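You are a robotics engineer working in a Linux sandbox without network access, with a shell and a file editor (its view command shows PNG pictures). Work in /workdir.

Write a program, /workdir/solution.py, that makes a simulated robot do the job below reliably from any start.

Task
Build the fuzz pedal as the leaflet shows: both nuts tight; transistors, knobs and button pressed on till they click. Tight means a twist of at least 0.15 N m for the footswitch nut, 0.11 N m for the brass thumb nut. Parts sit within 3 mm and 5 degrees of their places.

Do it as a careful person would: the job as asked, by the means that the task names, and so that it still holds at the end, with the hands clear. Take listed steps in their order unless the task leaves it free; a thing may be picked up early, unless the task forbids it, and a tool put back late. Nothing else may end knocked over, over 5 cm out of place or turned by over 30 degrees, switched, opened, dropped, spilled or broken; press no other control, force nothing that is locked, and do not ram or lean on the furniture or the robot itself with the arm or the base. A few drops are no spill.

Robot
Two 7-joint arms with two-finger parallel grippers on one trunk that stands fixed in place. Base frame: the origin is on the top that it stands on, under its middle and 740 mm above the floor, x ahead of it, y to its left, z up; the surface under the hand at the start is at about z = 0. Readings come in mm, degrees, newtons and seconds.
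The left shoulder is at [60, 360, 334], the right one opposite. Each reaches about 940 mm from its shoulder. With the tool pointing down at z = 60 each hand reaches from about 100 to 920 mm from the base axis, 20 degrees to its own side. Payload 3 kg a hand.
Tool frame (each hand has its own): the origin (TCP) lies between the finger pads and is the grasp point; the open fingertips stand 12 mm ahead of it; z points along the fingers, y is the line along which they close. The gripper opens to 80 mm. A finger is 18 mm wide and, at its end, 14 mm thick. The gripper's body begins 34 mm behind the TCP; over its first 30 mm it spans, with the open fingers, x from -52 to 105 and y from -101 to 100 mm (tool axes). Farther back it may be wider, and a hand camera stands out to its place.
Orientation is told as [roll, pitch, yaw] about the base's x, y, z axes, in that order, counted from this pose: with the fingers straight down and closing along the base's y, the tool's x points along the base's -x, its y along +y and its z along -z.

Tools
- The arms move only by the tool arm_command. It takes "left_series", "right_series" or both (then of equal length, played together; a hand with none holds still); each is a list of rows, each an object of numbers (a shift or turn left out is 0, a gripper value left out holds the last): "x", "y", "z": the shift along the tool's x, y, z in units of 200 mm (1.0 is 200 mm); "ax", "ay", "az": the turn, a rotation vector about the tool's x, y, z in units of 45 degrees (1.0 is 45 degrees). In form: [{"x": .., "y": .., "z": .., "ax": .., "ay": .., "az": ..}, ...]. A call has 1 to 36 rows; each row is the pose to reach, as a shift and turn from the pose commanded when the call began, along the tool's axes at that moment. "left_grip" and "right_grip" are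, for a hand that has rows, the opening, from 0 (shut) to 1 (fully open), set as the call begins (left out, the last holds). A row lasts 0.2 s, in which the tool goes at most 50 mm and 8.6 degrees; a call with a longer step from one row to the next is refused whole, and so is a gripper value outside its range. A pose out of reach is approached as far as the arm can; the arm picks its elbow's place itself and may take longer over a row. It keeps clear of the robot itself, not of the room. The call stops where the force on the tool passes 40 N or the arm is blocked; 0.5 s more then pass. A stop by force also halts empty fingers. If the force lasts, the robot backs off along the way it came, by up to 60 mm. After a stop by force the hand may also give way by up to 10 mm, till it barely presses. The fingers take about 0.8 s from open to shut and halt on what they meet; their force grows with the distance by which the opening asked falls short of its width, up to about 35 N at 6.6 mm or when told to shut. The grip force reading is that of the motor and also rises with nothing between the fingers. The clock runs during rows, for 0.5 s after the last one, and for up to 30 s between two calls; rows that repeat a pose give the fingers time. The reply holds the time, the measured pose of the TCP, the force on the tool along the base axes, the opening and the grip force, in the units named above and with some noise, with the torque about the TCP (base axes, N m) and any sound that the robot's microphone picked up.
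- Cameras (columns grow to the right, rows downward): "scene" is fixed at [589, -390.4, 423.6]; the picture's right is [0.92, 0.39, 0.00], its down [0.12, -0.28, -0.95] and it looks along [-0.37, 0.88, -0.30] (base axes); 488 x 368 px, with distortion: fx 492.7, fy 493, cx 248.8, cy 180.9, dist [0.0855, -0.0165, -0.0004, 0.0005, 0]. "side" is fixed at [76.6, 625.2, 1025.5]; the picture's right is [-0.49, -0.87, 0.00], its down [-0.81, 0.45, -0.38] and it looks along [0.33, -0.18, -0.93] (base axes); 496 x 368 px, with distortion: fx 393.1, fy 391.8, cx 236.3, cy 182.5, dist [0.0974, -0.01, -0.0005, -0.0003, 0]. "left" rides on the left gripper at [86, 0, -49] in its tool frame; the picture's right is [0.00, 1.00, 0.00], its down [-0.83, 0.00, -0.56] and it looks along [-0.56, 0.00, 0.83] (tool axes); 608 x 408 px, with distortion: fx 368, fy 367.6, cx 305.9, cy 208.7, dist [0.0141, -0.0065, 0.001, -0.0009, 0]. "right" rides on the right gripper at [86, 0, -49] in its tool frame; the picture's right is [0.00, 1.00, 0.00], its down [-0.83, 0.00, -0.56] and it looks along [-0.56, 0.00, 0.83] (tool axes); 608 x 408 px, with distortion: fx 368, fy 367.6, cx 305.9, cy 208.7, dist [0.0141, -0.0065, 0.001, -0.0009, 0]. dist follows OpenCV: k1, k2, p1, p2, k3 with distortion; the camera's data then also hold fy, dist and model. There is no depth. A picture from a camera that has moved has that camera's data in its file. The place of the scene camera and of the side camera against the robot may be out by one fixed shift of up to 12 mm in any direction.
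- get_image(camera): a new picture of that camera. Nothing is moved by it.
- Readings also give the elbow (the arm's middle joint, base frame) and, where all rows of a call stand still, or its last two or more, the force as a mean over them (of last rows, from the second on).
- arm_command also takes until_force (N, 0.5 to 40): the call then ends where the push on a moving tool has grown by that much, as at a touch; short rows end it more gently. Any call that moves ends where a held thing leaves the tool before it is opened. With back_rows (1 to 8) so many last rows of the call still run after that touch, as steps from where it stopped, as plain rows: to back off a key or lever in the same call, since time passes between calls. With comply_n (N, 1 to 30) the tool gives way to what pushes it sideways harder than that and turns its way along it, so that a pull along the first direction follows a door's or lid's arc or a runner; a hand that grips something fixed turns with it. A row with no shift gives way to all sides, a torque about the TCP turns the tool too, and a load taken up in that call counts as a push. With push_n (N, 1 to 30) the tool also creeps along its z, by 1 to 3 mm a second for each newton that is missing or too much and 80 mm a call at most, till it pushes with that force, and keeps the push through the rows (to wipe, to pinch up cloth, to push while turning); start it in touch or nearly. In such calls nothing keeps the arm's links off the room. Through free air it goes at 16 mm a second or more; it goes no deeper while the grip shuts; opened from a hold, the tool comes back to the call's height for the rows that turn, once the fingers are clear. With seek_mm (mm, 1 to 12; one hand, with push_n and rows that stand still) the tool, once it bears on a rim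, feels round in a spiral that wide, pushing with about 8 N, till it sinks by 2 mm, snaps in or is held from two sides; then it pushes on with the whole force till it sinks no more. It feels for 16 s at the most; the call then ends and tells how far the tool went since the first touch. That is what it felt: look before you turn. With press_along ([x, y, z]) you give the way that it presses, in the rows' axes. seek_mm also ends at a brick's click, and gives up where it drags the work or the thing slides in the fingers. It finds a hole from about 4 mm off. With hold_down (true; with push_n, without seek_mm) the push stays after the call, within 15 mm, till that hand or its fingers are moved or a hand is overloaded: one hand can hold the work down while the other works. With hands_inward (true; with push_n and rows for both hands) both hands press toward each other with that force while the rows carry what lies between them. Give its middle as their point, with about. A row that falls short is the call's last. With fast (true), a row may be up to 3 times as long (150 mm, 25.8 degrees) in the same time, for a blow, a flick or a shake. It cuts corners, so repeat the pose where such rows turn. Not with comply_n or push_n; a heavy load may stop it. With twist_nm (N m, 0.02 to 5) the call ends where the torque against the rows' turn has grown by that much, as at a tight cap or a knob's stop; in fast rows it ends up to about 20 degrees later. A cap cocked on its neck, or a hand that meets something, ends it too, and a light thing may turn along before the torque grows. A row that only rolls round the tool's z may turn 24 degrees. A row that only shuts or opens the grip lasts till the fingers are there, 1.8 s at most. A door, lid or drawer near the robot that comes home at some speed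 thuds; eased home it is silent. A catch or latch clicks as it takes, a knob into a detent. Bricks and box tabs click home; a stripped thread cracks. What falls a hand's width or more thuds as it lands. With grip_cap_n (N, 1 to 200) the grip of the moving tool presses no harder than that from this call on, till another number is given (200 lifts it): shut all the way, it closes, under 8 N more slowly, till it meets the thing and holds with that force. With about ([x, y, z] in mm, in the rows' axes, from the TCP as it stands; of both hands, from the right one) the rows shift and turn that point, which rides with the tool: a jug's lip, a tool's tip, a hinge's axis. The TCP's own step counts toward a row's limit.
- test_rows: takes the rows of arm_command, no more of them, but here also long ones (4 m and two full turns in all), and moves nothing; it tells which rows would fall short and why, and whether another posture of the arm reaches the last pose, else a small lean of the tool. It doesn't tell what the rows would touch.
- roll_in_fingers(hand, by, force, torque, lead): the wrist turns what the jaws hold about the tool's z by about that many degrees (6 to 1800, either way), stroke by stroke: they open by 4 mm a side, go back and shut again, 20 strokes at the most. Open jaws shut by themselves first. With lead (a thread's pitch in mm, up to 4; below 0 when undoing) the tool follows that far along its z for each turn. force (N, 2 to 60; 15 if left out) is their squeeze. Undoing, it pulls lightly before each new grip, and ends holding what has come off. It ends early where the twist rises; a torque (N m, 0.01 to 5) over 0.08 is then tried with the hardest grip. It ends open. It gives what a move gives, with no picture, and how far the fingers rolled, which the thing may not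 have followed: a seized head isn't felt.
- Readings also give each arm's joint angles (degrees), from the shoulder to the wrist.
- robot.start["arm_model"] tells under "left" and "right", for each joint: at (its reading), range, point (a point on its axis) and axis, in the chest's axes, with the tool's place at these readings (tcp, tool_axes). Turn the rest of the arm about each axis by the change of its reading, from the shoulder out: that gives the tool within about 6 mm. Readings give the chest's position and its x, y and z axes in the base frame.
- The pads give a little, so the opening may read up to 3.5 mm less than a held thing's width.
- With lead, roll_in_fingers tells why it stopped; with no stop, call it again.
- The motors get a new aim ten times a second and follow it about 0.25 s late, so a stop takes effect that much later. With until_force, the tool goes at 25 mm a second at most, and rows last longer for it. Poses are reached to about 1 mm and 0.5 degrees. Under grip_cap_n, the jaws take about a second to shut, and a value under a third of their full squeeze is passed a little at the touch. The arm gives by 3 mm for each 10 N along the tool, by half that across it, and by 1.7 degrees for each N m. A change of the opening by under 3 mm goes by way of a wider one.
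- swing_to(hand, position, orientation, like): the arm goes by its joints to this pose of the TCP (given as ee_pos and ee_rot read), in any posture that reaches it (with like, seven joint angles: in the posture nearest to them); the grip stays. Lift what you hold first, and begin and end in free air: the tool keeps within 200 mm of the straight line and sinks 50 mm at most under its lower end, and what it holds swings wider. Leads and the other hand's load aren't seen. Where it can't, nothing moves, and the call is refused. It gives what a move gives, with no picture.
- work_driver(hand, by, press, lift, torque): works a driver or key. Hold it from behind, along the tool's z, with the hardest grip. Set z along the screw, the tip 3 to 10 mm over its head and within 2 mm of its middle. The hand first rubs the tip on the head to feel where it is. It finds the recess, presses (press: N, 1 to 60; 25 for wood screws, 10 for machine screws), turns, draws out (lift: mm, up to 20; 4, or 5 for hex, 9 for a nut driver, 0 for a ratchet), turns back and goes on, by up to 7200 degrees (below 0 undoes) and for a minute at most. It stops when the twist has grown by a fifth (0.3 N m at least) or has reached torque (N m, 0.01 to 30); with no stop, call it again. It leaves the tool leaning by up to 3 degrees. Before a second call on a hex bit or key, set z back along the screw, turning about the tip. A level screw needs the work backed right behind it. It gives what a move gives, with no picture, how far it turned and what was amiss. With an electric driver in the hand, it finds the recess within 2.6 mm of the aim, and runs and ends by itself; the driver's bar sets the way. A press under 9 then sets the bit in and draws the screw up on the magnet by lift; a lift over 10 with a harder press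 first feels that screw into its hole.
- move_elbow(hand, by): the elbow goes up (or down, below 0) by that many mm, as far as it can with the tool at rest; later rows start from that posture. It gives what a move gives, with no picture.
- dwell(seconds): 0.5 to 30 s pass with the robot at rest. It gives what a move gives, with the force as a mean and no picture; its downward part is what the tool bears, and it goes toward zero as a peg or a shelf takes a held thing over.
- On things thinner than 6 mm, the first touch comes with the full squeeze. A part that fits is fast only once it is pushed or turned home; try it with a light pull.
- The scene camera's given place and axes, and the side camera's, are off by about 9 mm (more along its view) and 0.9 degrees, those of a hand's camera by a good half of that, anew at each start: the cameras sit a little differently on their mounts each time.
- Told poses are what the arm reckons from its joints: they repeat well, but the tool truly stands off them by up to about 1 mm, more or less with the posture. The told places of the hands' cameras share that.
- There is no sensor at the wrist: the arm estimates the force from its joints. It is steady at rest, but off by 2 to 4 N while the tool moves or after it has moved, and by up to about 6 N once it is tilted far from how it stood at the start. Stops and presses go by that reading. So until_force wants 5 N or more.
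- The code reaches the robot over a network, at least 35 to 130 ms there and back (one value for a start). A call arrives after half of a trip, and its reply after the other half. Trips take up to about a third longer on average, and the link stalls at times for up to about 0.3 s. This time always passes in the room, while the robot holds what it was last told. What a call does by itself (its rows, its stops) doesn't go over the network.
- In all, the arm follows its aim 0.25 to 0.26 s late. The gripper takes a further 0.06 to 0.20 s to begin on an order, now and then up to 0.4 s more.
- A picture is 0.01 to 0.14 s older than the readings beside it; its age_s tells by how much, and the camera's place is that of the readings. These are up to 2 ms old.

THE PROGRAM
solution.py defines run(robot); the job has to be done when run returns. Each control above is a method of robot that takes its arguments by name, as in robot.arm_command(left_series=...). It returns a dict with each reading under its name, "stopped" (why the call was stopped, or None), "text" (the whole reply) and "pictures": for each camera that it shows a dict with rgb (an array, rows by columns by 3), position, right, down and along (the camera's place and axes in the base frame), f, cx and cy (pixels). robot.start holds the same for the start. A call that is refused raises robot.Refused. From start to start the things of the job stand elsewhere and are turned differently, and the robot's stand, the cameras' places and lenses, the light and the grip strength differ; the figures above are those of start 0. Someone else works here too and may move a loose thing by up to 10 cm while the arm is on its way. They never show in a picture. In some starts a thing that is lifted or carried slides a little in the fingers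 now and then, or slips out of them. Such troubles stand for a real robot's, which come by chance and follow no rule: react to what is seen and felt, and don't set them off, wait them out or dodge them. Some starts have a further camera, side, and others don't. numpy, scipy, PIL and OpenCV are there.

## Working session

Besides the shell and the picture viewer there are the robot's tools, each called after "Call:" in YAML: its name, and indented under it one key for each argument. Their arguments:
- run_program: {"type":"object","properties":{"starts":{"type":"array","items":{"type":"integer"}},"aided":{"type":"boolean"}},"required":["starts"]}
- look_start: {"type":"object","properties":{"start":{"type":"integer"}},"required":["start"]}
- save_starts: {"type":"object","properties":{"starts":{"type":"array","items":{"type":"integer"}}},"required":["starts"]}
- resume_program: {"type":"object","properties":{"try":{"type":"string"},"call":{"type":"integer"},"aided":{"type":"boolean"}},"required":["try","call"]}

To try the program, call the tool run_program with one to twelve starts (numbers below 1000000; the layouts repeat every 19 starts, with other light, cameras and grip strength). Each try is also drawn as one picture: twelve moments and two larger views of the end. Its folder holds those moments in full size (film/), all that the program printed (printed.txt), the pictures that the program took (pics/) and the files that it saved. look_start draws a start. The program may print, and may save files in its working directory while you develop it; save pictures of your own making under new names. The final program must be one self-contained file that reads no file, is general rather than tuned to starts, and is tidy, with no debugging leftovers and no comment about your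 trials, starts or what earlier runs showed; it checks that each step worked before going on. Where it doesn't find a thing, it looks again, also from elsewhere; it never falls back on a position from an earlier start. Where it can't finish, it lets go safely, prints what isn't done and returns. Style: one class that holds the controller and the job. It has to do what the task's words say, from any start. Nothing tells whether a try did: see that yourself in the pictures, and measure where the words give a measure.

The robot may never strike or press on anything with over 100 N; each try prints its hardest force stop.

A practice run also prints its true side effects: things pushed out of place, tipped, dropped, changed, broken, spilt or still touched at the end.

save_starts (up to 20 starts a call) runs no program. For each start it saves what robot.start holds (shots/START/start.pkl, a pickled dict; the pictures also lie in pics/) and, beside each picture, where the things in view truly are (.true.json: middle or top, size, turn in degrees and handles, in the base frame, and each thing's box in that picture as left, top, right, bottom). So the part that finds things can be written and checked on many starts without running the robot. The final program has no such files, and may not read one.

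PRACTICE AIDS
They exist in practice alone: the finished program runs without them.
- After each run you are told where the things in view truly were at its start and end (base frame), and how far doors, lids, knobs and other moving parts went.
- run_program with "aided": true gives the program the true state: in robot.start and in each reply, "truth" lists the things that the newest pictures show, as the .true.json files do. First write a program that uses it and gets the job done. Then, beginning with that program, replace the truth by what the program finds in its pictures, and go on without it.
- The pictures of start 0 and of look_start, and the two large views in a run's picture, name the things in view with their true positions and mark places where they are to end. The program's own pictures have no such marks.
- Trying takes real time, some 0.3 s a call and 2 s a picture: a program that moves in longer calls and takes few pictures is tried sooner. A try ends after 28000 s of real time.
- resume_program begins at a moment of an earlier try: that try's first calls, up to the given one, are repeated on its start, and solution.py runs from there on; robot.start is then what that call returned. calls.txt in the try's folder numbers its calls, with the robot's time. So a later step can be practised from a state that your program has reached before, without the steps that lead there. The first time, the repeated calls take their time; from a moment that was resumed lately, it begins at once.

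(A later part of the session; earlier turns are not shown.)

```bash
cd /workdir && cat src/30_see.py src/40_find.py
```

```text
    # ---------------------------------------------------------------- seeing

    def look(self, arm):
        picture = self.robot.get_image(camera=arm.name)['pictures'][arm.name]
        return self.make_view(arm, picture)

    @staticmethod
    def make_view(arm, picture):
        rgb = cv2.GaussianBlur(np.asarray(picture['rgb'], np.float32), (0, 0), 0.6)
        fingers = [box(0, side * (arm.gap / 2 + 8), 20, 17, -40, 13) for side in BOTH]
        screens = [(fingers, np.eye(4))] + ([(SHAPES[arm.load.kind], arm.load.grip)] if arm.load else [])
        return SimpleNamespace(
            arm=arm, tool=arm.pose, rgb=rgb, screens=screens, load=arm.load, lines=None, tints=None,
            focal=np.array([picture['f'], picture.get('fy', picture['f'])]),
            centre=np.array([picture['cx'], picture['cy']]), bend=picture.get('dist', np.zeros(5)))

    @staticmethod
    def project(view, points, into=None):
        local = carry(inverse(view.tool @ view.arm.camera) if into is None else into, points)
        depth = np.maximum(local[..., 2], 1)
        x, y = local[..., 0] / depth, local[..., 1] / depth
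        square = np.minimum(x * x + y * y, 2)
        k1, k2, p1, p2 = view.bend[:4]
        scale = 1 + square * (k1 + k2 * square) + 2 * (p2 * x + p1 * y)
        return np.stack([(x * scale + p2 * square) * view.focal[0] + view.centre[0],
                         (y * scale + p1 * square) * view.focal[1] + view.centre[1]], -1)

    @staticmethod
    def framed(view, pixels, border=5):
        height, width = np.array(view.rgb.shape[:2]) - 1
        return (np.abs(pixels[..., 0] - width / 2) < width / 2 - border) & (np.abs(pixels[..., 1] - height / 2) < height / 2 - border)

    @staticmethod
    def sample(view, pixels, image=None):
        grid = pixels.reshape(len(pixels), -1, 2).astype(np.float32)
        values = cv2.remap(view.rgb if image is None else image, grid, None, cv2.INTER_LINEAR)
        return values.reshape(*pixels.shape[:-1], -1)

    @staticmethod
    def stroke(start, end, step):
        """Points along a straight edge, each with its direction."""
        span = np.subtract(end, start)
        size = length(span)
        count = int(np.ceil(size / step / (1 + size / 80)))
        return np.r_[start, span / max(size, 1e-6)] + np.r_[span, 0, 0, 0] * ((np.arange(count) + 0.5) / max(count, 1))[:, None]

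    def edges(self, solids, step):
        """Points on the edges of the solids, each with its direction."""
        key, found = (*solids, step), []
        if key not in self.known_edges:
            for form, x, y, a, b, low, high in solids:
                if form == 'box':
                    ring = [(x - a, y - b), (x + a, y - b), (x + a, y + b), (x - a, y + b)]
                    for corner, before in zip(ring, ring[-1:] + ring):
                        found.append(self.stroke((*corner, low), (*corner, high), step))
                        found += [self.stroke((*corner, z), (*before, z), step) for z in {low, high}]
                else:
                    turn = np.linspace(0, 2 * np.pi, max(12, int(2 * np.pi * a / step)), endpoint=False)
                    c, s = np.cos(turn), np.sin(turn)
                    found += [np.c_[x + r * c, y + r * s, z + 0 * c, -s, c, 0 * c] for z, r in {(low, a), (high, b)}]
            self.known_edges[key] = np.vstack(found)
        return self.known_edges[key]

    def flanks(self, solids, eye, step):
        """Points on the sides of the cylinders as they are seen from the eye, each with its direction."""
        found = [np.zeros((0, 6))]
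        for _, x, y, a, b, low, high in (each for each in solids if each[0] == 'cylinder'):
            toward = np.arctan2(eye[1] - y, eye[0] - x)
            aside = np.arccos(a / max(a, np.hypot(eye[0] - x, eye[1] - y)))
            for angle in (toward - aside, toward + aside):
                c, s = np.cos(angle), np.sin(angle)
                found.append(self.stroke((x + a * c, y + a * s, low), (x + b * c, y + b * s, high), step))
        return np.vstack(found)

    @staticmethod
    def hidden(points, eye, solids, grow=-0.1):
        """Which points have one of the solids between them and the eye."""
        rays = eye - points
        rays[np.abs(rays) < 1e-9] = 1e-9
        covered = np.zeros(len(points), bool)
        for form, x, y, a, b, low, high in solids:
            if low == high:
                continue
            if form == 'cylinder':
                a = b = min(a, b)
            one = (np.array([x - a - grow, y - b - grow, low - 0.01]) - points) / rays
            two = (np.array([x + a + grow, y + b + grow, high + grow]) - points) / rays
            enter, leave = np.minimum(one, two), np.maximum(one, two)
            if form == 'cylinder':
                off = points[:, :2] - (x, y)
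                square, mixed = (rays[:, :2] ** 2).sum(1), (off * rays[:, :2]).sum(1)
                root = np.sqrt(np.maximum(mixed ** 2 - square * ((off ** 2).sum(1) - (a + grow) ** 2), 0))
                enter[:, :2], leave[:, :2] = ((-mixed - root) / square)[:, None], ((root - mixed) / square)[:, None]
            covered |= np.maximum(enter.max(1), 0) < np.minimum(leave.min(1), 1)
        return covered

    @staticmethod
    def round_off(points, directions, eye, radius=2.0):
        """The battery's edge points moved onto the outline of its rounded edges, and which ones lie on it."""
        half = np.abs(points).max(0) / (1, 1, 2)
        points = points - (0, 0, half[2])
        core = points.clip(radius - half, half - radius)
        normals = np.cross(directions, eye - core - (0, 0, half[2]))
        normals *= np.sign((normals * (points - core)).sum(1, keepdims=True)) / length(normals)[:, None]
        seen = (normals * (points - core) >= 0).all(1) & ((points == core).sum(1) == 1)
        return core + radius * normals + (0, 0, half[2]), seen

    def in_sight(self, view, points, thing=None):
        """Which points are in the picture and not behind the fingers, their load or a known thing."""
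        eye = (view.tool @ view.arm.camera)[:3, 3]
        seen = self.framed(view, self.project(view, points))
        screens = [(solids, view.tool @ pose) for solids, pose in view.screens[:1 if thing and thing is view.load else 2]]
        screens += [(SHAPES[other.kind], other.pose) for other in self.known(thing)
                    if len(points) and length(other.pose[:3, 3] - points).min() < 160]
        for solids, pose in screens:
            into = inverse(pose)
            seen &= ~self.hidden(carry(into, points), carry(into, eye), solids, 0.3)
        return seen

    def outline(self, view, thing, pose=None, step=1.2):
        """The thing's edge points that show in the picture: in its own frame, as pixels, and their normals."""
        pose = thing.pose if pose is None else pose
        eye = (inverse(pose) @ view.tool @ view.arm.camera)[:3, 3]
        points, directions = np.hsplit(np.vstack([self.edges(SHAPES[thing.kind], step), self.flanks(SHAPES[thing.kind], eye, step)]), 2)
        if thing.kind == 'battery':
            points, seen = self.round_off(points, directions, eye)
        else:
            seen = ~self.hidden(points, eye, SHAPES[thing.kind])
        seen &= self.in_sight(view, carry(pose, points), thing)
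        pixels = self.project(view, carry(pose, points[seen]))
        along = self.project(view, carry(pose, points[seen] + 0.05 * directions[seen])) - pixels
        return points[seen], pixels, along[:, ::-1] * (-1, 1) / (length(along)[:, None] + 1e-9)

    def nearest_edges(self, view, pixels, normals, reach):
        """How far along its normal each pixel is from an edge in the picture, and how clear that edge is."""
        steps = np.arange(-reach - 1, reach + 1.01, 0.5)
        colours = self.sample(view, pixels[:, None] + steps[:, None] * normals[:, None])
        slope = length(colours[:, 2:] - colours[:, :-2])
        contrast = slope / (colours[:, 1:-1].mean(2) + 25)
        peaks = (slope[:, 1:-1] >= slope[:, :-2]) & (slope[:, 1:-1] > slope[:, 2:])
        merit = peaks * np.minimum(contrast[:, 1:-1], 0.3) * np.exp(-1.5 * (steps[2:-2] / reach) ** 2)
        rows, best = np.arange(len(pixels)), merit.argmax(1) + 1
        before, peak, after = slope[rows, best - 1], slope[rows, best], slope[rows, best + 1]
        misses = steps[best + 1] + 0.25 * (before - after) / np.minimum(before - 2 * peak + after, -1e-6)
        return misses, np.clip((contrast[rows, best] - 0.03) / 0.1, 0, 1) * peaks.any(1)

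    def fit(self, things, views, spread, camera_spread=FIXED, reaches=(4, 2.5, 1.5, 1.5), guides=None):
        """Shift the things, and the camera on its mount, till their edges lie on those of the pictures.

        The spreads say how far each may be off along and about its axes. Gives the share of edge
        points that were found, and their number.
        """
        arm = views[0].arm
        stiffness = 2 / (np.r_[np.tile(spread, len(things)), camera_spread] + 1e-4) ** 2
        total = np.zeros(len(stiffness))
        for reach in reaches:
            blocks = []
            for number, thing in enumerate(things):
                for view, guide in zip(views, guides or views):
                    points, pixels, normals = self.outline(view, thing)
                    if len(points) < 4:
                        continue
                    into = inverse(view.tool @ arm.camera) @ thing.pose
                    local = carry(into, points)
                    pull = np.c_[normals, -(normals * local[:, :2]).sum(1) / local[:, 2]] * view.focal[0] / local[:, 2:]
                    rates = np.zeros((len(points), len(total)))
                    own = pull @ into[:3, :3]
                    rates[:, 6 * number:6 * number + 6] = np.c_[own, np.radians(np.cross(points, own))]
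                    rates[:, -6:] = -np.c_[pull, np.radians(np.cross(local, pull))]
                    misses, clear = self.nearest_edges(view, pixels, normals, reach)
                    if guides:
                        misses, clear = ((self.project(view, points, guide) - pixels) * normals).sum(1), clear * 0 + 1
                    blocks.append((rates, misses, clear))
            if not blocks:
                return 0.0, 0
            rates, misses, clear = map(np.concatenate, zip(*blocks))
            change = np.zeros(len(total))
            for _ in range(8):
                weighted = rates.T * (clear / (1 + ((misses - rates @ change) / (reach / 3.5)) ** 2) ** 2)
                change = np.linalg.solve(weighted @ rates + np.diag(stiffness), weighted @ misses - stiffness * total)
            total += change
            for thing, own in zip(things, change.reshape(-1, 6)):
                thing.pose = thing.pose @ nudge(own)
            arm.camera = arm.camera @ nudge(change[-6:])
        return np.mean(np.minimum(2 * clear, 1) * (np.abs(misses - rates @ change) < 0.9)), len(misses)

    @staticmethod
    def line_maps(view):
        """For two tolerances and eight directions, how clearly (0 to 255) an edge with that normal is near each pixel."""
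        if view.lines is None:
            level = cv2.blur(view.rgb.mean(2), (3, 3)) + 25
            across, down = (cv2.Sobel(view.rgb, -1, *order, scale=1 / 8) / level[..., None] for order in ((1, 0), (0, 1)))
            maps = []
            for angle in np.arange(8) * np.pi / 8:
                c, s = float(np.cos(angle)), float(np.sin(angle))
                normal, along = (np.sqrt(cv2.transform(slope * slope, np.ones((1, 3))))
                                 for slope in (across * c + down * s, down * c - across * s))
                merit = np.clip((normal - 1.3 * along - 0.015) * 2550, 0, 255).astype(np.uint8)
                maps.append([cv2.GaussianBlur(cv2.dilate(merit, np.ones((size, size))), (0, 0), 0.5 * size) for size in (3, 6)])
            view.lines = np.swapaxes(maps, 0, 1)
        return view.lines

    def match(self, view, thing, pose, shifts, tolerance):
        """How well the thing's edges fit the picture at each shift from the pose."""
        points, _, normals = self.outline(view, thing, pose, 2.5)
        if len(points) < 8:
            return np.zeros(len(shifts))
        keep = slice(None, None, len(points) // 120 + 1)
        pixels = self.project(view, carry(pose, points[keep]) + shifts[:, None])
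        turn = np.round(np.arctan2(normals[keep, 1], normals[keep, 0]) * 8 / np.pi).astype(int) % 8
        inside = self.framed(view, pixels, 1)
        columns, rows = np.moveaxis(np.round(pixels).astype(int) * inside[..., None], -1, 0)
        return (self.line_maps(view)[tolerance][turn, rows, columns] * inside).mean(1) / 255

    def search(self, view, thing, radius, turns=(0,)):
        """Put the thing where it fits the picture best, within the radius and among the turns."""
        pixel = length((view.tool @ view.arm.camera - thing.pose)[:3, 3]) / view.focal[0]
        tolerance = int(radius > 25 * pixel)
        steps = np.arange(0, radius, (2 * tolerance + 1.5) * pixel)
        steps = np.r_[-steps[:0:-1], steps]
        shifts = np.stack(np.meshgrid(steps, steps, 0), -1).reshape(-1, 3)
        shifts = shifts[length(shifts) <= radius]
        poses = [frame(*thing.pose[:3, 3], turn) @ frame(*-thing.pose[:3, 3]) @ thing.pose for turn in turns]
        scores = np.array([self.match(view, thing, pose, shifts, tolerance) for pose in poses])
        turn, shift = np.unravel_index(scores.argmax(), scores.shape)
        thing.pose = frame(*shifts[shift]) @ poses[turn]
        return scores.max()

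    # ---------------------------------------------------------------- finding

    def colours(self, view, points):
        """The picture's colours at the points, and which of the points are in it."""
        pixels = self.project(view, points.reshape(-1, 3))
        ahead = carry(inverse(view.tool @ view.arm.camera), points.reshape(-1, 3))[:, 2] > 20
        inside = self.framed(view, pixels, 1) & ahead
        columns, rows = np.round(pixels * inside[:, None]).astype(int).T
        return view.rgb[rows, columns].reshape(points.shape), inside.reshape(points.shape[:-1])

    def step_between(self, views, one, other, measure, full):
        """For each row of points, how much of it shows a step in a measure of colour from one side to the other."""
        total = 0
        for view in views:
            (first, seen), (second, seen_too) = self.colours(view, one), self.colours(view, other)
            total += (np.clip((measure(second) - measure(first)) / full, -1, 1) * seen * seen_too).mean(-1)
        return total

    def find_room(self, views):
        """Find the blue wall beside the table and the leaflet that stands on it."""
        def blueness(rgb):
            return (rgb[..., 2] - rgb[..., 0]) / (rgb.sum(-1) + 30)

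        def brightness(rgb):
            return np.log(rgb.sum(-1) + 20)

        ends = np.arange(480.0, 1100, 1.5)
        edge = np.stack(np.broadcast_arrays(np.arange(150.0, 620, 10), ends[:, None], 0), -1)
< truncated lines 258-321 >
..., posture in self.options(arm, poses, margin=25):
                view.tool = poses[number]
                eye = (view.tool @ arm.camera)[:3, 3]
                pixels = self.project(view, spots)
                seen = self.framed(view, pixels * (1, 1.2), 22) & (length(spots - eye) < 1.5 * eye[2])
                seen[seen] = self.open_to(eye, spots[seen])
                sides = (eye - spots) / length(eye - spots)[:, None]
                choices.append(SimpleNamespace(arm=arm, posture=posture, cost=cost, seen=seen, sides=sides))
        taken, views = [], []
        while choices and len(views) < 16:
            def gain(choice):
                known = sum(old.seen * np.clip(length(old.sides - choice.sides) / 0.5, 0.2, 0.55) for old in taken) + 0 * choice.seen
                worth = (choice.seen * np.where(known == 0, 2, known < 0.6)).sum()
                return worth / (4 + 0.5 * choice.cost + length(choice.posture - choice.arm.q) + 2 * self.idle(choice.arm)) * (worth > 7)
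            gains = [gain(choice) for choice in choices]
            if max(gains) == 0:
                break
            choice = choices.pop(int(np.argmax(gains)))
            if self.travel(choice.arm, choice.posture):
                taken.append(choice)
                views.append(self.look(choice.arm))
        self.trace('survey', len(views), [t.arm.name[0] for t in taken], np.bincount(sum(t.seen for t in taken)))
        return views

    @staticmethod
    def tints(view):
        """For each colour, how surely (0 to 255) each pixel has it, judged against the grey of the table."""
        if view.tints is None:
            rgb = view.rgb + 4
            small = cv2.resize(view.rgb, None, fx=0.25, fy=0.25, interpolation=cv2.INTER_AREA).astype(np.uint8)
            around = cv2.resize(cv2.medianBlur(small, 21), rgb.shape[1::-1]).astype(np.float32) + 4
            cast = np.median(rgb[::8, ::8] / rgb[::8, ::8].mean(2, keepdims=True), (0, 1))
            red, green, blue = np.moveaxis(np.log(rgb / cast), -1, 0)
            ratio = np.log(rgb / around)
            level = ratio.mean(2)

            def ramp(values, low, high):
                return np.clip((values - low) / (high - low), 0, 1)

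            tints = {'red': ramp(red - green, 0.25, 0.5) * ramp(green - blue, 0.45, 0.25),
                     'yellow': ramp(green - blue, 0.3, 0.6) * ramp(red - green, -0.05, 0.08),
                     'green': ramp(green - red, 0.12, 0.3) * ramp(green - blue, 0, 0.1),
                     'blue': ramp(blue - red, 0.3, 0.6) * ramp(blue - green, 0.1, 0.25),
                     'dark': ramp(level, -0.15, -0.5), 'light': ramp(level, 0.05, 0.25),
                     'odd': ramp(np.abs(level) + 2 * np.ptp(ratio, axis=2), 0.1, 0.35)}
            tints.update({'not ' + name: 1 - values for name, values in tints.items()})
            tints['plain'] = 1 - np.max([tints[name] for name in ('red', 'yellow', 'green', 'blue')], 0)
            view.tints = {name: (255 * values).astype(np.uint8) for name, values in tints.items()}
        return view.tints

    def tinted(self, view, colour, points):
        pixels = self.project(view, points)
        inside = self.framed(view, pixels, 1)
        columns, rows = np.moveaxis(np.round(pixels).astype(int) * inside[..., None], -1, 0)
        return np.where(inside, self.tints(view)[colour][rows, columns] / 255, 0.5)

    def painted(self, view, way, poses, least=0.0):
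        """How well the picture has the colours of a thing that rests in some way at each of the poses."""
        scores, grounds = np.ones(len(poses)), poses @ inverse(way.rest)
        for colour, patch in way.paint:
            points, live = self.edges([patch], max(patch[3] / 4, 4))[:, :3], scores > least
            scores[live] *= 0.1 + 0.9 * self.tinted(view, colour, carry(grounds[live], points)).mean(-1)
        return scores

    def ways_to_rest(self, thing, spots):
        """How a thing may rest near the spots: on which points, in which attitude, and what colours it then shows."""
        kind, level = thing.kind, np.eye(4)
        table, paint = spots * (1, 1, 0), PAINT[kind]
        if thing.seat is not None and any(other.seat is not None for other in self.things[1:]):
            ways = [(table + (0, 0, thing.seat[2, 3]), level, paint)]
        else:
            ways = [(table, level, paint + PAINT_ALONE[kind])]
        if thing.near is not None and kind not in LARGE:
            tops = [carry(other.pose, np.array([(x, y, top) for x in np.arange(12 - a, a, 20) for y in np.arange(12 - b, b, 20)]))
                    for other in self.known() if other.kind in LARGE and length(other.pose[:3, 3] - spots).min() < 60
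                    for _, _, _, a, b, _, top in SHAPES[other.kind][:1]]
            ways += [(points, level, paint) for points in tops]
            if kind != 'battery':
                rest, colour = on_side(kind), paint[0][0]
                long, wide, middle = -2 * rest[0, 3], 2 * rest[2, 3], rest[2, 3]
                paint = [(colour, rim(0, 0, 3, middle)), (colour, box(0, 0, long - 4, wide - 5, middle, middle))]
                ways += [(table, rest, paint + [('not ' + colour, box(0, 0, long + 14, wide + 14, middle, middle))])]
                ways += [(points, rest, paint) for points in tops]
        return [SimpleNamespace(kind=kind, points=points, rest=rest, paint=paint) for points, rest, paint in ways]

    def proposals(self, view, way):
        """The poses at which the picture looks most like a thing that rests in some way, with their scores."""
        colour, (_, x, y, radius, _, z, _) = way.paint[0]
        turns = range(0, 360 // len(SYMMETRY[way.kind]), 6) if way.kind in SYMMETRY else (0,)
        turns = turns if upright(way.rest) else range(0, 180, 15)
        steps = np.arange(-12, 12.1, 4 if way.kind in SYMMETRY else 2)
        spots = way.points + (0, 0, 8)
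        shown = self.in_sight(view, spots) & self.open_to((view.tool @ view.arm.camera)[:3, 3], spots)
        points = (way.points[shown, None] + [(u, v, 0) for u in steps for v in steps]).reshape(-1, 3)
        for u, v in ((radius, 0), (0, radius)):
            points = points[self.tinted(view, colour, points[:, None] + [(u, v, z), (-u, -v, z)]).max(1, initial=0) > 0.55]
        points = points[::len(points) * len(turns) // 30000 + 1]
        poses = np.tile([frame(yaw=turn) @ frame(-x, -y) @ way.rest for turn in turns], (len(points), 1, 1))
        poses[:, :3, 3] += np.repeat(points, len(turns), 0)
        scores, found = self.painted(view, way, poses, 0.2), []
        while len(found) < (3 if way.kind in SYMMETRY else 6) and scores.max(initial=0) > 0.2:
            found.append((scores.max(), poses[scores.argmax()]))
            scores[length(poses[:, :3, 3] - found[-1][1][:3, 3]) < 16] = 0
        return found

    @staticmethod
    def search_turns(thing):
        return SEARCH_TURNS.get(thing.kind, (0,)) if upright(thing.pose) else range(-15, 16, 5)

    def judge(self, way, pose, views):
        """Fit a thing near the pose in each view that shows it; gives it with a score, from 0 to 1, for its likeness."""
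        thing, results, label = SimpleNamespace(kind=way.kind, pose=pose, score=0.0), [], 0.0
        middle = carry(pose, np.array([[0, 0, 8.0]]))
        for view in views:
            eye = (view.tool @ view.arm.camera)[:3, 3]
            if not (self.framed(view, self.project(view, middle), 14)[0] and self.in_sight(view, middle + (0, 0, 4))[0]
                    and self.open_to(eye, middle)[0]):
                continue
            thing.pose = pose
            self.search(view, thing, 6 if view.arm.calibrated else 14, self.search_turns(thing))
            share, count = self.fit([thing], [view], self.sliding(thing, 3, 0 if view.arm.calibrated else 8, 3), reaches=(3, 1.5, 1.5))
            paint = self.painted(view, way, thing.pose[None])[0]
            results.append((share * np.sqrt(paint), (count + 1) / length(eye - middle[0]) ** 2, thing.pose))
            if thing.kind == 'battery':
                reds = self.colours(view, carry(thing.pose, np.array([LABEL, LABEL * (-1, -1, 1)])))[0][..., 0].sum(1)
                label += share * (reds[0] - reds[1]) / (reds.sum() + 1)
        if results:
            scores, weights, poses = map(np.array, zip(*results))
            best = poses[np.argmax(scores ** 3 * weights)]
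            thing.pose = frame(z=pose[2, 3] - best[2, 3]) @ best @ frame(yaw=180 * (label < 0))
            thing.score = np.average(scores, weights=weights * scores + 1e-12) * len(scores) / (len(scores) + 0.3)
            if view.arm.calibrated:
                thing.score /= 1 + (np.average(length(poses[:, :2, 3] - best[:2, 3]), weights=weights * scores + 1e-12) / 7) ** 2
        return thing

    def overlaps(self, thing):
        """Whether a known thing at the same level takes up the place of this one."""
        def ground(one):
            return one.pose if upright(one.pose) else one.pose @ inverse(on_side(one.kind))

        for other in self.known(thing):
            for one, two in ((thing, other), (other, thing)):
                form, _, _, a, b, _, _ = SHAPES[one.kind][0]
                x, y, z = np.abs((inverse(ground(one)) @ ground(two))[:3, 3])
                if z < 1 + 4 * (one.kind not in LARGE and two.kind not in LARGE) and (
                        solid(x - a, y - b) < 4 if form == 'box' else np.hypot(x, y) < a + 4):
                    return True
        return False

    def sightings(self, thing, views, spots):
        """The things like this one that the views may show near the spots or, if it was lost, in a seat."""
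        found = []
        for way in self.ways_to_rest(thing, spots):
            tried = []
            for _, pose in sorted((each for view in views for each in self.proposals(view, way)), key=lambda each: -each[0]):
                if len(tried) < (10 if len(way.points) > 30 else 4) and not self.overlaps(SimpleNamespace(kind=way.kind, pose=pose)) and all(
                        length(offset(pose, old) * (1, 1, 1, 0.3, 0.3, 0.5)) > 9 for old in tried):
                    tried.append(pose)
            if not upright(way.rest):
                tried += [pose @ inverse(way.rest) @ frame(yaw=180) @ way.rest for pose in tried]
            found += [self.judge(way, pose, views) for pose in tried]
        step = self.todo[0]
        if thing.near is not None and thing.kind == step.kind and self.host(step).pose is not None:
            way = SimpleNamespace(kind=thing.kind, rest=np.eye(4), paint=PAINT[thing.kind])
            found += [self.judge(way, self.host(step).pose @ step.seat @ frame(z=z), views)
                      for z in {'lay': (0,), 'press': (1, 4), 'screw': (1, 4, 7)}[step.way]]
        return found

    def agreement(self, thing, pose, views):
        """How well the edges of all that is built together with a thing fit the views, with the thing at the pose."""
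        self.put(thing, pose)
        return sum(self.match(view, part, part.pose, np.zeros((1, 3)), 0)[0]
                   for view in views for part in self.known() if part.seat is not None)

    def detect(self, things, views, spots):
        """Give a pose to those of the things that the views show near the spots."""
        for kinds in (LARGE, ('battery', 'footswitch'), PAINT.keys() - SYMMETRY.keys()):
            wanted = {thing.kind: thing for thing in things if thing.kind in kinds and thing.pose is None}
            candidates = [each for thing in wanted.values() for each in self.sightings(thing, views, spots)]
            for candidate in sorted(candidates, key=lambda candidate: -candidate.score):
                thing = next((thing for thing in things if thing.kind == candidate.kind and thing.pose is None), None)
                if thing and candidate.score > 0.4 and not self.overlaps(candidate):
                    poses = [candidate.pose @ frame(yaw=turn) for turn in (0, 180)[:1 + (thing.kind == 'cover' and thing.seat is not None)]]
                    self.put(thing, max(poses, key=lambda pose: self.agreement(thing, pose, views)) if poses[1:] else poses[0])
                    self.trace('found', candidate.kind, candidate.score, thing.pose[:3, 3], heading(thing.pose), upright(thing.pose))
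            self.candidates = getattr(self, 'candidates', []) + candidates

    def known(self, but=None):
        """The things whose places are known and that are in no hand."""
        return [thing for thing in self.things if thing.pose is not None and thing is not but
                and not among(thing, [arm.load for arm in self.arms])]

    def put(self, thing, pose):
        """Note a thing's place, and that of all that is built together with it."""
        thing.pose = pose
        if thing.seat is not None:
            for other in self.things:
                if other.seat is not None:
                    other.pose = pose @ inverse(thing.seat) @ other.seat

    def lose(self, thing, near=None):
        """Forget where a thing is, with all that is built together with it."""
        near = thing.pose[:3, 3] if near is None else near
        for other in self.things:
            if other is thing or other.seat is not None and thing.seat is not None:
                other.pose, other.near = None, near

    def missing(self):
        """The parts to look for: the lost loose ones, and the topmost large one of a lost pedal."""
        lost = [thing for thing in self.things if thing.pose is None and thing.kind in HOLDS]
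        built = [thing for kind in LARGE for thing in lost if thing.kind == kind and thing.seat is not None]
        return built[:1] + [thing for thing in lost if thing.seat is None]

    def find_all(self):
        """Look the whole table over, and calibrate the cameras on a large part."""
        views = self.look_round()
        spots = self.table_spots()
        close = self.survey(spots)
        self.detect([thing for thing in self.things if thing.kind in LARGE], close, spots)
        for arm in sorted(self.arms, key=lambda arm: arm is not close[-1].arm):
            if any(view.arm is arm for view in close):
                self.calibrate(arm)
        self.find_room([view for view in views + close if view.arm.calibrated] or views)
        for thing in self.things:
            thing.pose = None
        self.detect(self.things, close, spots)

    def find_missing(self):
        """Look for lost parts, first round where they were and then all over the table."""
        for radius, turn in ((135, 0), (np.inf, 15), (np.inf, 30)):
            if self.missing():
                spots = np.unique(np.vstack([self.table_spots(thing.near, radius) for thing in self.missing()]), axis=0)
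                views = self.survey(spots, turn)
                self.detect(self.missing() + [thing for thing in self.things if thing.kind not in HOLDS], views, spots)
        if self.missing():
            raise RuntimeError(f'the {self.missing()[0].kind} is nowhere to be seen')
```

```bash
cd /workdir && cat src/50_handle.py
```

```text
    # ---------------------------------------------------------------- handling

    def go(self, arm, poses):
        """Travel to the handiest of the tool poses; gives its number, or None."""
        for _, number, posture in self.options(arm, poses)[:3]:
            if self.travel(arm, posture):
                return number
        return None

    @staticmethod
    def aimed(arm, target, spot, yaw, lean):
        """The tool pose, so turned and leant, from which the target lies at a spot of the camera's frame."""
        pose = frame(yaw=yaw) @ DOWN @ frame(pitch=lean)
        return frame(*(target - carry(pose @ arm.camera, np.array(spot, float)))) @ pose

    def calibration_poses(self, arm, thing, wanted):
        middle = carry(thing.pose, np.array([0, 0, 25.0 if thing.kind in LARGE else 10.0]))
        return [self.aimed(arm, middle, spot, yaw + turn, lean) for yaw, lean, spot in wanted for turn in (-25, 0, 25)]

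    def calibrate(self, arm):
        """Find how the camera sits on the hand, from views of one part from several sides."""
        def merit(thing):
            reachable = {number // 3 for _, number, _ in self.options(arm, self.calibration_poses(arm, thing, CALIBRATION_VIEWS))}
            return (len(reachable) + 2 * (thing.kind == 'cover') + 2 * (thing.kind in LARGE)) * (len(reachable) >= 4)

        merits = [(merit(thing), thing) for thing in self.known() if thing.kind in SYMMETRY]
        for _, thing in sorted((each for each in merits if each[0]), key=lambda each: -each[0]):
            known, views, guides, wanted = thing.pose, [], [], list(CALIBRATION_VIEWS)
            while wanted:
                number = self.go(arm, self.calibration_poses(arm, thing, wanted))
                if number is None:
                    break
                wanted.pop(number // 3)
                view = self.look(arm)
                self.search(view, thing, 28, (-4, 0, 4))
                share, count = self.fit([thing], [view], (8, 8, 8, 0.7, 0.7, 3), reaches=(10, 6, 4, 2.5, 1.5))
                if share > 0.65 and count > 80:
                    views.append(view)
                    guides.append(inverse(view.tool @ arm.camera) @ thing.pose)
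                thing.pose = known
            if len(views) >= 4:
                camera = arm.camera
                self.fit([thing], views, (20, 20, 1, 0, 0, 5), (5, 5, 5, 1, 1, 1), (80, 20, 6), guides)
                share, _ = self.fit([thing], views, (2, 2, 1, 0, 0, 1), (2, 2, 2, 0.5, 0.5, 0.5))
                self.trace('calibrated', arm.name, thing.kind, len(views), share, offset(camera, arm.camera))
                if share > 0.65:
                    self.put(thing, frame(*thing.pose[:2, 3], known[2, 3], heading(thing.pose)))
                    arm.calibrated = True
                    return
                arm.camera, thing.pose = camera, known

    def locate(self, thing, views, radius=0.0):
        """Measure a thing in close views, searching within the radius; a setback if it is not there."""
        if thing.seat is not None:
            thing.pose = frame(z=thing.seat[2, 3] - thing.pose[2, 3]) @ thing.pose
        known, fits = thing.pose, []
        for searching in range(2 if radius else 1):
            thing.pose = known
            if searching:
                self.search(views[-1], thing, radius, self.search_turns(thing))
            share, count = self.fit([thing], views, self.sliding(thing, 3, 0.5, 3), reaches=(5, 3, 2, 1.5, 1.5))
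            fits.append((share * (count >= 20), thing.pose))
        share, thing.pose = max(fits, key=lambda each: each[0])
        self.trace('locate', thing.kind, share, count, offset(known, thing.pose))
        if share < 0.45:
            self.lose(thing)
            raise RuntimeError(f'the {thing.kind} is not where it was')
        self.put(thing, thing.pose)

    def swivel(self, view, thing, axis):
        """Measure a thing again that may have turned about an upright axis; gives the share of its edges found."""
        turns = np.arange(-45, 46, 1.5)
        poses = [frame(*axis, turn) @ frame(*-axis) @ thing.pose for turn in turns]
        merits = [self.match(view, thing, pose, np.zeros((1, 3)), 1)[0] for pose in poses] - np.abs(turns) / 500
        thing.pose = poses[merits.argmax()]
        return self.fit([thing], [view], self.sliding(thing, 2, 0, 3), reaches=(5, 3, 2, 1.5, 1.5))[0]

    @staticmethod
    def sliding(thing, across, up, turn):
        """The spread, along and about its own axes, of a thing that can only slide and turn on the table."""
        vertical = np.abs(thing.pose[2, :3])
        return np.r_[across + (up - across) * vertical, turn * vertical]

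    def vantage(self, arm, posture, thing):
        """Of the postures beside this one, the one from which the thing shows best, with no load hanging over it."""
        tool, view = self.links(arm, posture)[0, 7], self.blank(arm)
        shifts = np.array([(-back, aside, 0) for back in (0, 35, 70, 105, -60) for aside in (0, -55, 55, -110, 110)])
        poses = np.array([frame(*carry(frame(yaw=heading(tool)), shift)) @ tool for shift in shifts])
        postures, reached = self.follow(arm, np.tile(posture, (len(poses), 1)), poses)
        merits = reached * (self.arm_gap(arm, postures) > 15) * (1 - length(shifts * (1, 1.5, 0) + (35, 0, 0)) / 400)
        for number in np.flatnonzero(merits):
            view.tool = poses[number]
            over = arm.load and (np.abs((inverse(thing.pose) @ view.tool)[:2, 3]) < np.add(SHAPES[thing.kind][0][3:5], 12)).all()
            merits[number] *= len(self.outline(view, thing, step=3)[0]) * (0.6 if over else 1)
        return postures[merits.argmax()] if merits.any() else posture

    def look_at(self, arm, thing):
        """Take a picture of a thing under the hand."""
        self.move(arm, self.links(arm, self.vantage(arm, arm.q, thing))[0, 7])
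        return self.look(arm)

    def blank(self, arm):
        return self.make_view(arm, self.robot.start['pictures'][arm.name])

    @staticmethod
    def grips(kind, fetching=False):
        """The ways to hold a part: the tool's pose in its frame, the width between the pads, and a cost."""
        found = []
        for number, (x, y, tips, width, turns) in enumerate(HOLDS[kind] + SPARE_HOLDS.get(kind, []) * fetching):
            for lean, ahead in LEANS[:None if fetching else 1]:
                tool = frame(ahead * np.sign(lean)) @ DOWN @ frame(pitch=lean)
                corner = carry(tool, np.array([(9, 0, 12), (-9, 0, 12)]))[:, 2].min()
                height = max(tips - corner, 2.5 - carry(tool, HAND_CORNERS)[:, 2].min())
                if height + corner > max(tips, SHAPES[kind][0][6] - 3.5) + 0.5:
                    continue
                found += [SimpleNamespace(pose=frame(x, y, height, turn) @ tool, width=width, righted=None,
                                          cost=(abs(lean) + abs(x)) / 20 + ahead + 0.3 * number) for turn in turns]
        return found

    def tumbling_grips(self, kind):
        """The ways to hold a part that lies on its side, each with the grip that it counts as when it is stood up."""
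        rest, width, found = on_side(kind), HOLDS[kind][0][3], []
        for leans in TUMBLES:
            tools = np.array([DOWN @ frame(pitch=lean) for lean in leans])
            heights = np.maximum(1.2 - carry(tools, self.hand_corners(0))[..., 2].min(1), (rest[2, 3], 2 - rest[0, 3]))
            ahead, along = np.linalg.solve(tools[:, 2, [0, 2]], heights - (rest[2, 3], 3 - rest[0, 3]))
            take, put = tools @ frame(ahead, 0, along)
            righted = SimpleNamespace(pose=frame(z=3 - rest[0, 3]) @ put, width=width, cost=0)
            found.append(SimpleNamespace(pose=inverse(rest) @ frame(z=rest[2, 3], yaw=180 * (leans[0] < 0)) @ take,
                                         width=width, righted=righted, cost=0))
        return found

    def holds(self, kind, places, grips, play, things):
        """The ways, clear of the things, to hold a part at one of the places with one of the grips."""
        places = np.array([place @ frame(yaw=turn) for place in places
                           for turn in (SYMMETRY.get(kind, ANY_TURN) if upright(place) else (0,))])
        found = []
        for grip in grips:
            tools = places @ grip.pose
            gaps = np.min([self.hand_gap(above(tools, rise), grip.width + play, things)
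                           for rise in ((0, 10, 25) if tools[:, 2, 2].max() > -0.99 else (0,))], 0)
            found += [SimpleNamespace(grip=grip, place=place, tool=tool, cost=grip.cost + 6 / (gap + 1))
                      for place, tool, gap in zip(places, tools, gaps) if gap > 0.7]
        return found

    def stances(self, arm, holds, start=None, margin=5.0):
        """The holds that the arm can take, each with the posture over it, cheapest first."""
        found = [SimpleNamespace(**{**vars(holds[i]), 'cost': holds[i].cost + cost, 'arm': arm, 'posture': posture})
                 for cost, i, posture in self.options(arm, [hold.tool for hold in holds], HOVER, margin, start)]
        return sorted(found, key=lambda stance: stance.cost)

    def takes(self, thing, things, fetching=True):
        """The stances in which either arm can take the thing from among the things, cheapest first."""
        grips = self.grips(thing.kind, fetching) if upright(thing.pose) else self.tumbling_grips(thing.kind) * fetching
        holds = self.holds(thing.kind, [thing.pose], grips, 10, things)
        found = [take for arm in self.arms for take in self.stances(arm, holds, margin=5 if fetching else 12)]
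        for take in found:
            take.cost += 1.5 * self.idle(take.arm) + 3 * (not take.arm.calibrated)
        return sorted(found, key=lambda take: take.cost)

    def plan(self, thing, places, fetching=False):
        """The cheapest way to take the thing and to put it at one of the places with the same grip."""
        best, tried = None, set()
        for take in self.takes(thing, self.known(thing), fetching) if places else ():
            if (take.arm.name, id(take.grip)) in tried or best and best.cost < take.cost + take.grip.cost + 1:
                continue
            tried.add((take.arm.name, id(take.grip)))
            holds = self.holds(thing.kind, places, [take.grip.righted or take.grip], 5, self.known(thing))
            for put in self.stances(take.arm, holds, take.posture)[:1]:
                if not best or take.cost + put.cost < best.cost:
                    best = SimpleNamespace(cost=take.cost + put.cost, thing=thing, take=take, put=put)
        return best

    def reach(self, arm, posture):
        if not self.travel(arm, posture):
            raise RuntimeError('the arm found no way')

    def check_grip(self, arm, view):
        """A setback if the held part has slid or turned in the fingers, so that it is put down and taken afresh."""
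        thing, known = arm.load, view.tool @ arm.load.grip
        thing.pose = known
        before = self.fit([thing], [view], (0.3, 0.3, 0.3, 0, 0, 0), reaches=(2, 1.5))[0]
        slides = np.array([(x, 0, z) for x in np.arange(-3, 3.1, 0.5) for z in np.arange(-1, 10, 0.5)])
        shifts, pinch, fits = slides @ view.tool[:3, :3].T, np.abs(thing.grip[1, :3]), []
        for turn, tilt in [(turn, tilt) for turn in (0, -3, 3)[:1 + 2 * (thing.kind == 'board')]
                           for tilt in (0, -4, 4)[:1 + 2 * (thing.kind in SYMMETRY)]]:
            pose = view.tool @ frame(yaw=turn, pitch=tilt) @ thing.grip
            merits = self.match(view, thing, pose, shifts, 0) - length(slides * (0.03, 0, 0.01))
            thing.pose = frame(*shifts[merits.argmax()]) @ pose
            share, count = self.fit([thing], [view], np.r_[0.6 - 0.4 * pinch, 3 * pinch + (0, 0, 2 * (thing.kind == 'board'))])
            fits.append(((share - 0.01 * abs(tilt)) * (count > 20), thing.pose))
        share, thing.pose = max(fits, key=lambda each: each[0])
        points = self.cloud(thing.kind, 8)
        moved = length(carry(thing.pose, points) - carry(known, points)).max()
        self.trace('grip', thing.kind, before, share, moved, offset(known, thing.pose))
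        if share > max(before + 0.15, 0.4) and moved > 2.2 and self.whim < 3:
            raise RuntimeError(f'the {thing.kind} has slid in the fingers')

    def come_to(self, thing, stance):
        """Look at the thing from close by and lower the open fingers beside it."""
        arm, grip, opening = stance.arm, stance.grip.pose, stance.grip.width + 10
        if not arm.calibrated:
            self.calibrate(arm)
        self.put(thing, stance.place)
        self.reach(arm, self.vantage(arm, stance.posture, thing))
        views = [self.look(arm)]
        self.locate(thing, views, 12)
        if self.hand_gap([thing.pose @ grip], opening, self.known(thing))[0] < 0.2:
            raise RuntimeError(f'there is no room for this grip on the {thing.kind}')
        clear = carry(thing.pose, self.cloud(thing.kind))[:, 2].max() + 20 - (thing.pose @ grip)[2, 3]
        self.move(arm, above(thing.pose @ grip, HOVER), above(thing.pose @ grip, clear), opening=opening)
        self.locate(thing, views + [self.look(arm)])
        self.move(arm, above(thing.pose @ grip, clear - 2), thing.pose @ grip, until_force=10)
        if length(offset(thing.pose @ grip, arm.pose)[:3]) > 2.5:
            arm.refused.append(stance.posture)
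            raise RuntimeError(f'the fingers met something on the way to the {thing.kind}')

    def pick(self, plan):
        """Take the thing, see how it sits in the fingers and lift it."""
        thing, arm, grip, width = plan.thing, plan.take.arm, plan.take.grip.pose, plan.take.grip.width
        self.trace('pick', thing.kind, arm.name, plan.cost, offset(np.eye(4), grip))
        self.come_to(thing, plan.take)
        self.move(arm, opening=0)
        self.trace('gripped', offset(thing.pose @ grip, arm.pose), arm.gap, arm.force)
        if not width - 3.5 < arm.gap < width + 1.5:
            self.move(arm, opening=width + 10)
            self.lose(thing)
            raise RuntimeError(f'the fingers did not close on the {thing.kind}')
        thing.grip, thing.width, thing.origin, arm.load = inverse(arm.pose) @ thing.pose, arm.gap, thing.pose, thing
        spread = self.sliding(thing, 0.1, 1, 2) + np.r_[1.5 * np.abs(thing.grip[1, :3]), 0, 0, 0]
        share, count = self.fit([thing], [self.look(arm)], spread)
        self.trace('in hand', share, count, offset(thing.origin, thing.pose))
        thing.grip = inverse(arm.pose) @ thing.pose
        if plan.take.grip.righted:
            thing.grip, thing.origin = inverse(plan.take.grip.righted.pose), plan.put.place
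        self.move(arm, above(arm.aim, HOVER))

    def placings(self, arm, places):
        """The stances in which the arm can put its load at one of the places."""
        grip = SimpleNamespace(pose=inverse(arm.load.grip), width=arm.gap, cost=0)
        return self.stances(arm, self.holds(arm.load.kind, places, [grip], 5, self.known()), arm.q)

    def release(self, arm):
        thing, arm.load = arm.load, None
        self.put(thing, arm.pose @ thing.grip)
        self.move(arm, opening=arm.gap + 5)
        self.move(arm, above(arm.aim, HOVER))

    def set_down(self, arm, places):
        """Put the load on the table, at the handiest of the places where nothing is in its way."""
        thing, tried = arm.load, []
        for stance in self.placings(arm, list(places)):
            if len(tried) == 3 or any(length(stance.place[:3, 3] - old) < 10 for old in tried):
                continue
            tried.append(stance.place[:3, 3])
            if not self.travel(arm, stance.posture):
                continue
            thing.pose = arm.pose @ thing.grip
            if thing.kind in LARGE and arm.gap < 10 and self.swivel(self.look(arm), thing, arm.pose[:3, 3]) > 0.5:
                self.trace('swivelled', offset(arm.pose @ thing.grip, thing.pose))
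                thing.grip = inverse(arm.pose) @ thing.pose
            home = stance.place @ inverse(thing.grip)
            self.move(arm, above(home, HOVER), above(home, 14))
            self.move(arm, frame(z=4) @ home, frame(z=-5) @ home, step=2.5, until_force=7)
            if arm.pose[2, 3] - home[2, 3] < 7:
                self.release(arm)
                return self.put(thing, stance.place)
            self.move(arm, above(home, HOVER))
        raise RuntimeError(f'the {thing.kind} could not be put down')

    def free_places(self, thing, near, apart=0.0, yaw=0.0, things=None):
        """Handy places with room for the thing and the fingers; first those so far from a point, and so turned."""
        floor = np.ones((500, 500), np.uint8)
        for other in things or self.known(thing) + self.reserved:
            cells = carry(other.pose, self.cloud(other.kind, 8))[:, :2] / 3 + 150
            cv2.fillConvexPoly(floor, cv2.convexHull(cells.astype(np.int32)), 0)
        floor = 3 * cv2.distanceTransform(floor, cv2.DIST_L2, 5)
        spots = np.array([(x, y) for x in range(170, 470, 15) for y in np.arange(self.wall - 640, self.wall - 110, 15)])
        turns = range(-180, 180, 30) if len(SYMMETRY.get(thing.kind, ())) == 1 else (0,)
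        places = np.tile([frame(yaw=yaw + turn) for turn in turns], (len(spots), 1, 1))
        places[:, :2, 3] = np.repeat(spots, len(turns), 0)
        a, b = SHAPES[thing.kind][0][3:5]
        sole = [(x, y, 90) for x in np.linspace(-a, a, int(a / 6) + 2) for y in np.linspace(-b, b, int(b / 6) + 2)]
        columns, rows, _ = np.moveaxis(carry(places, np.array(sole)) / 3 + 150, -1, 0).astype(int)
        room = floor[rows, columns].min(1)
        cramped = (130 - self.room_gap(carry(places, np.array([(-a, 0, 90), (a, 0, 90)]))).min(1)).clip(0)
        merit = np.minimum(room, 40) - 0.5 * cramped - 0.1 * np.abs(length(places[:, :2, 3] - near[:2]) - apart)
        merit = np.where(room > 14, merit - 0.05 * np.abs(np.tile(turns, len(spots))), -np.inf)
        ends = carry(places, np.array([(a, 0, 0)]))[:, 0]
        while np.isfinite(merit.max()):
            yield places[merit.argmax()]
            merit[length(ends - ends[merit.argmax()]) < 50] = -np.inf

    def loose(self):
        return [thing for thing in self.known() if thing.kind in HOLDS and thing.seat is None]

    def apart(self, one, other):
        """How far apart two things are, seen from above."""
        one, other = (carry(thing.pose, self.cloud(thing.kind, 8))[:, :2] for thing in (one, other))
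        return length(one[:, None] - other).min()

    def blockers(self, thing, spared):
        """The loose neighbours that keep the hand from the thing."""
        loose = [other for other in self.loose() if not among(other, spared)]
        staying = [other for other in self.known(thing) if not among(other, loose)]
        if not self.takes(thing, staying):
            return []
        for other in sorted(loose, key=lambda other: -self.apart(thing, other)):
            if self.takes(thing, staying + [other]):
                staying.append(other)
        return [other for other in loose if not among(other, staying)]

    def rakes(self, cover, things):
        """The stances with the fingers behind a long side of the cover, from which it can be drawn into reach."""
        _, _, _, _, half, _, top = SHAPES['cover'][0]
        grips = [SimpleNamespace(pose=frame(along, side * (half + 11.5), top + 3, 90 * side) @ DOWN @ frame(pitch=lean),
                                 pull=-side * RAKE, width=64, cost=abs(along) / 10 - lean / 10)
                 for side in BOTH if self.takes(SimpleNamespace(kind='cover', pose=cover.pose @ frame(0, -side * RAKE)), things)
                 for along in (0, -15, 15, -30, 30) for lean in (0, -18, -30, -35, -40)]
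        holds = self.holds('cover', [cover.pose], grips, 10, things + [cover])
        return sorted((stance for arm in self.arms for stance in self.stances(arm, holds)), key=lambda stance: stance.cost)

    def rake(self, cover, spared):
        """Draw the cover away from what keeps the hand from gripping it; False if there is no way to."""
        stances = self.rakes(cover, [other for other in self.known(cover) if not among(other, self.loose())])
        if not stances:
            return False
        arm, grip, reserved = stances[0].arm, stances[0].grip, self.reserved
        places = np.array([cover.pose @ frame(0, grip.pull * share) for share in np.linspace(0, 1.2, 7)])
        lane = [SimpleNamespace(kind='cover', pose=place) for place in places]
        self.reserved = reserved + lane
        cleared = all(self.relocate(other, lambda: self.free_places(other, places[-1, :3, 3], 280), spared)
                      for other in self.loose() if other is not cover and (
                          min(self.apart(other, each) for each in lane) < 15 or self.hand_gap(places @ grip.pose, 74, [other]).min() < 3))
        self.reserved = reserved
        if cleared:
            self.come_to(cover, stances[0])
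            cover.pose = cover.pose @ frame(0, grip.pull)
            self.move(arm, cover.pose @ grip.pose, step=5, until_force=15)
            self.move(arm, frame(z=TRAVEL_FLOOR - 30) @ arm.aim)
        return cleared

    def relocate(self, thing, find_places, spared=()):
        """Move a loose thing to one of the first places found, after what is in the hand's way; False if there is no way to."""
        spared = [*spared, thing]
        for _ in range(4):
            if self.takes(thing, self.known(thing)):
                places = iter(find_places())
                while some := list(islice(places, 3)):
                    if plan := self.plan(thing, some, True):
                        self.pick(plan)
                        self.set_down(plan.take.arm, [plan.put.place])
                        return True
                return False
            if not any(self.relocate(other, lambda: self.free_places(other, thing.pose[:3, 3], 280), spared)
                       for other in self.blockers(thing, spared)) and not (thing.kind == 'cover' and self.rake(thing, spared)):
                break
        return False

    def roll_room(self, arm, posture, pose):
        """How far the tool can roll back and forth at a pose near a posture, in degrees."""
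        room = []
        for way in (-10, 10):
            turned, now = 0, posture
            while True:
                now, reached = self.follow(arm, now, pose @ frame(yaw=turned + way))
                if not reached[0] or abs(now[0, 6]) > 2.6 or self.arm_gap(arm, now)[0] < 12 or abs(turned) == 140:
                    break
                turned += way
            room.append(turned)
        return room
```

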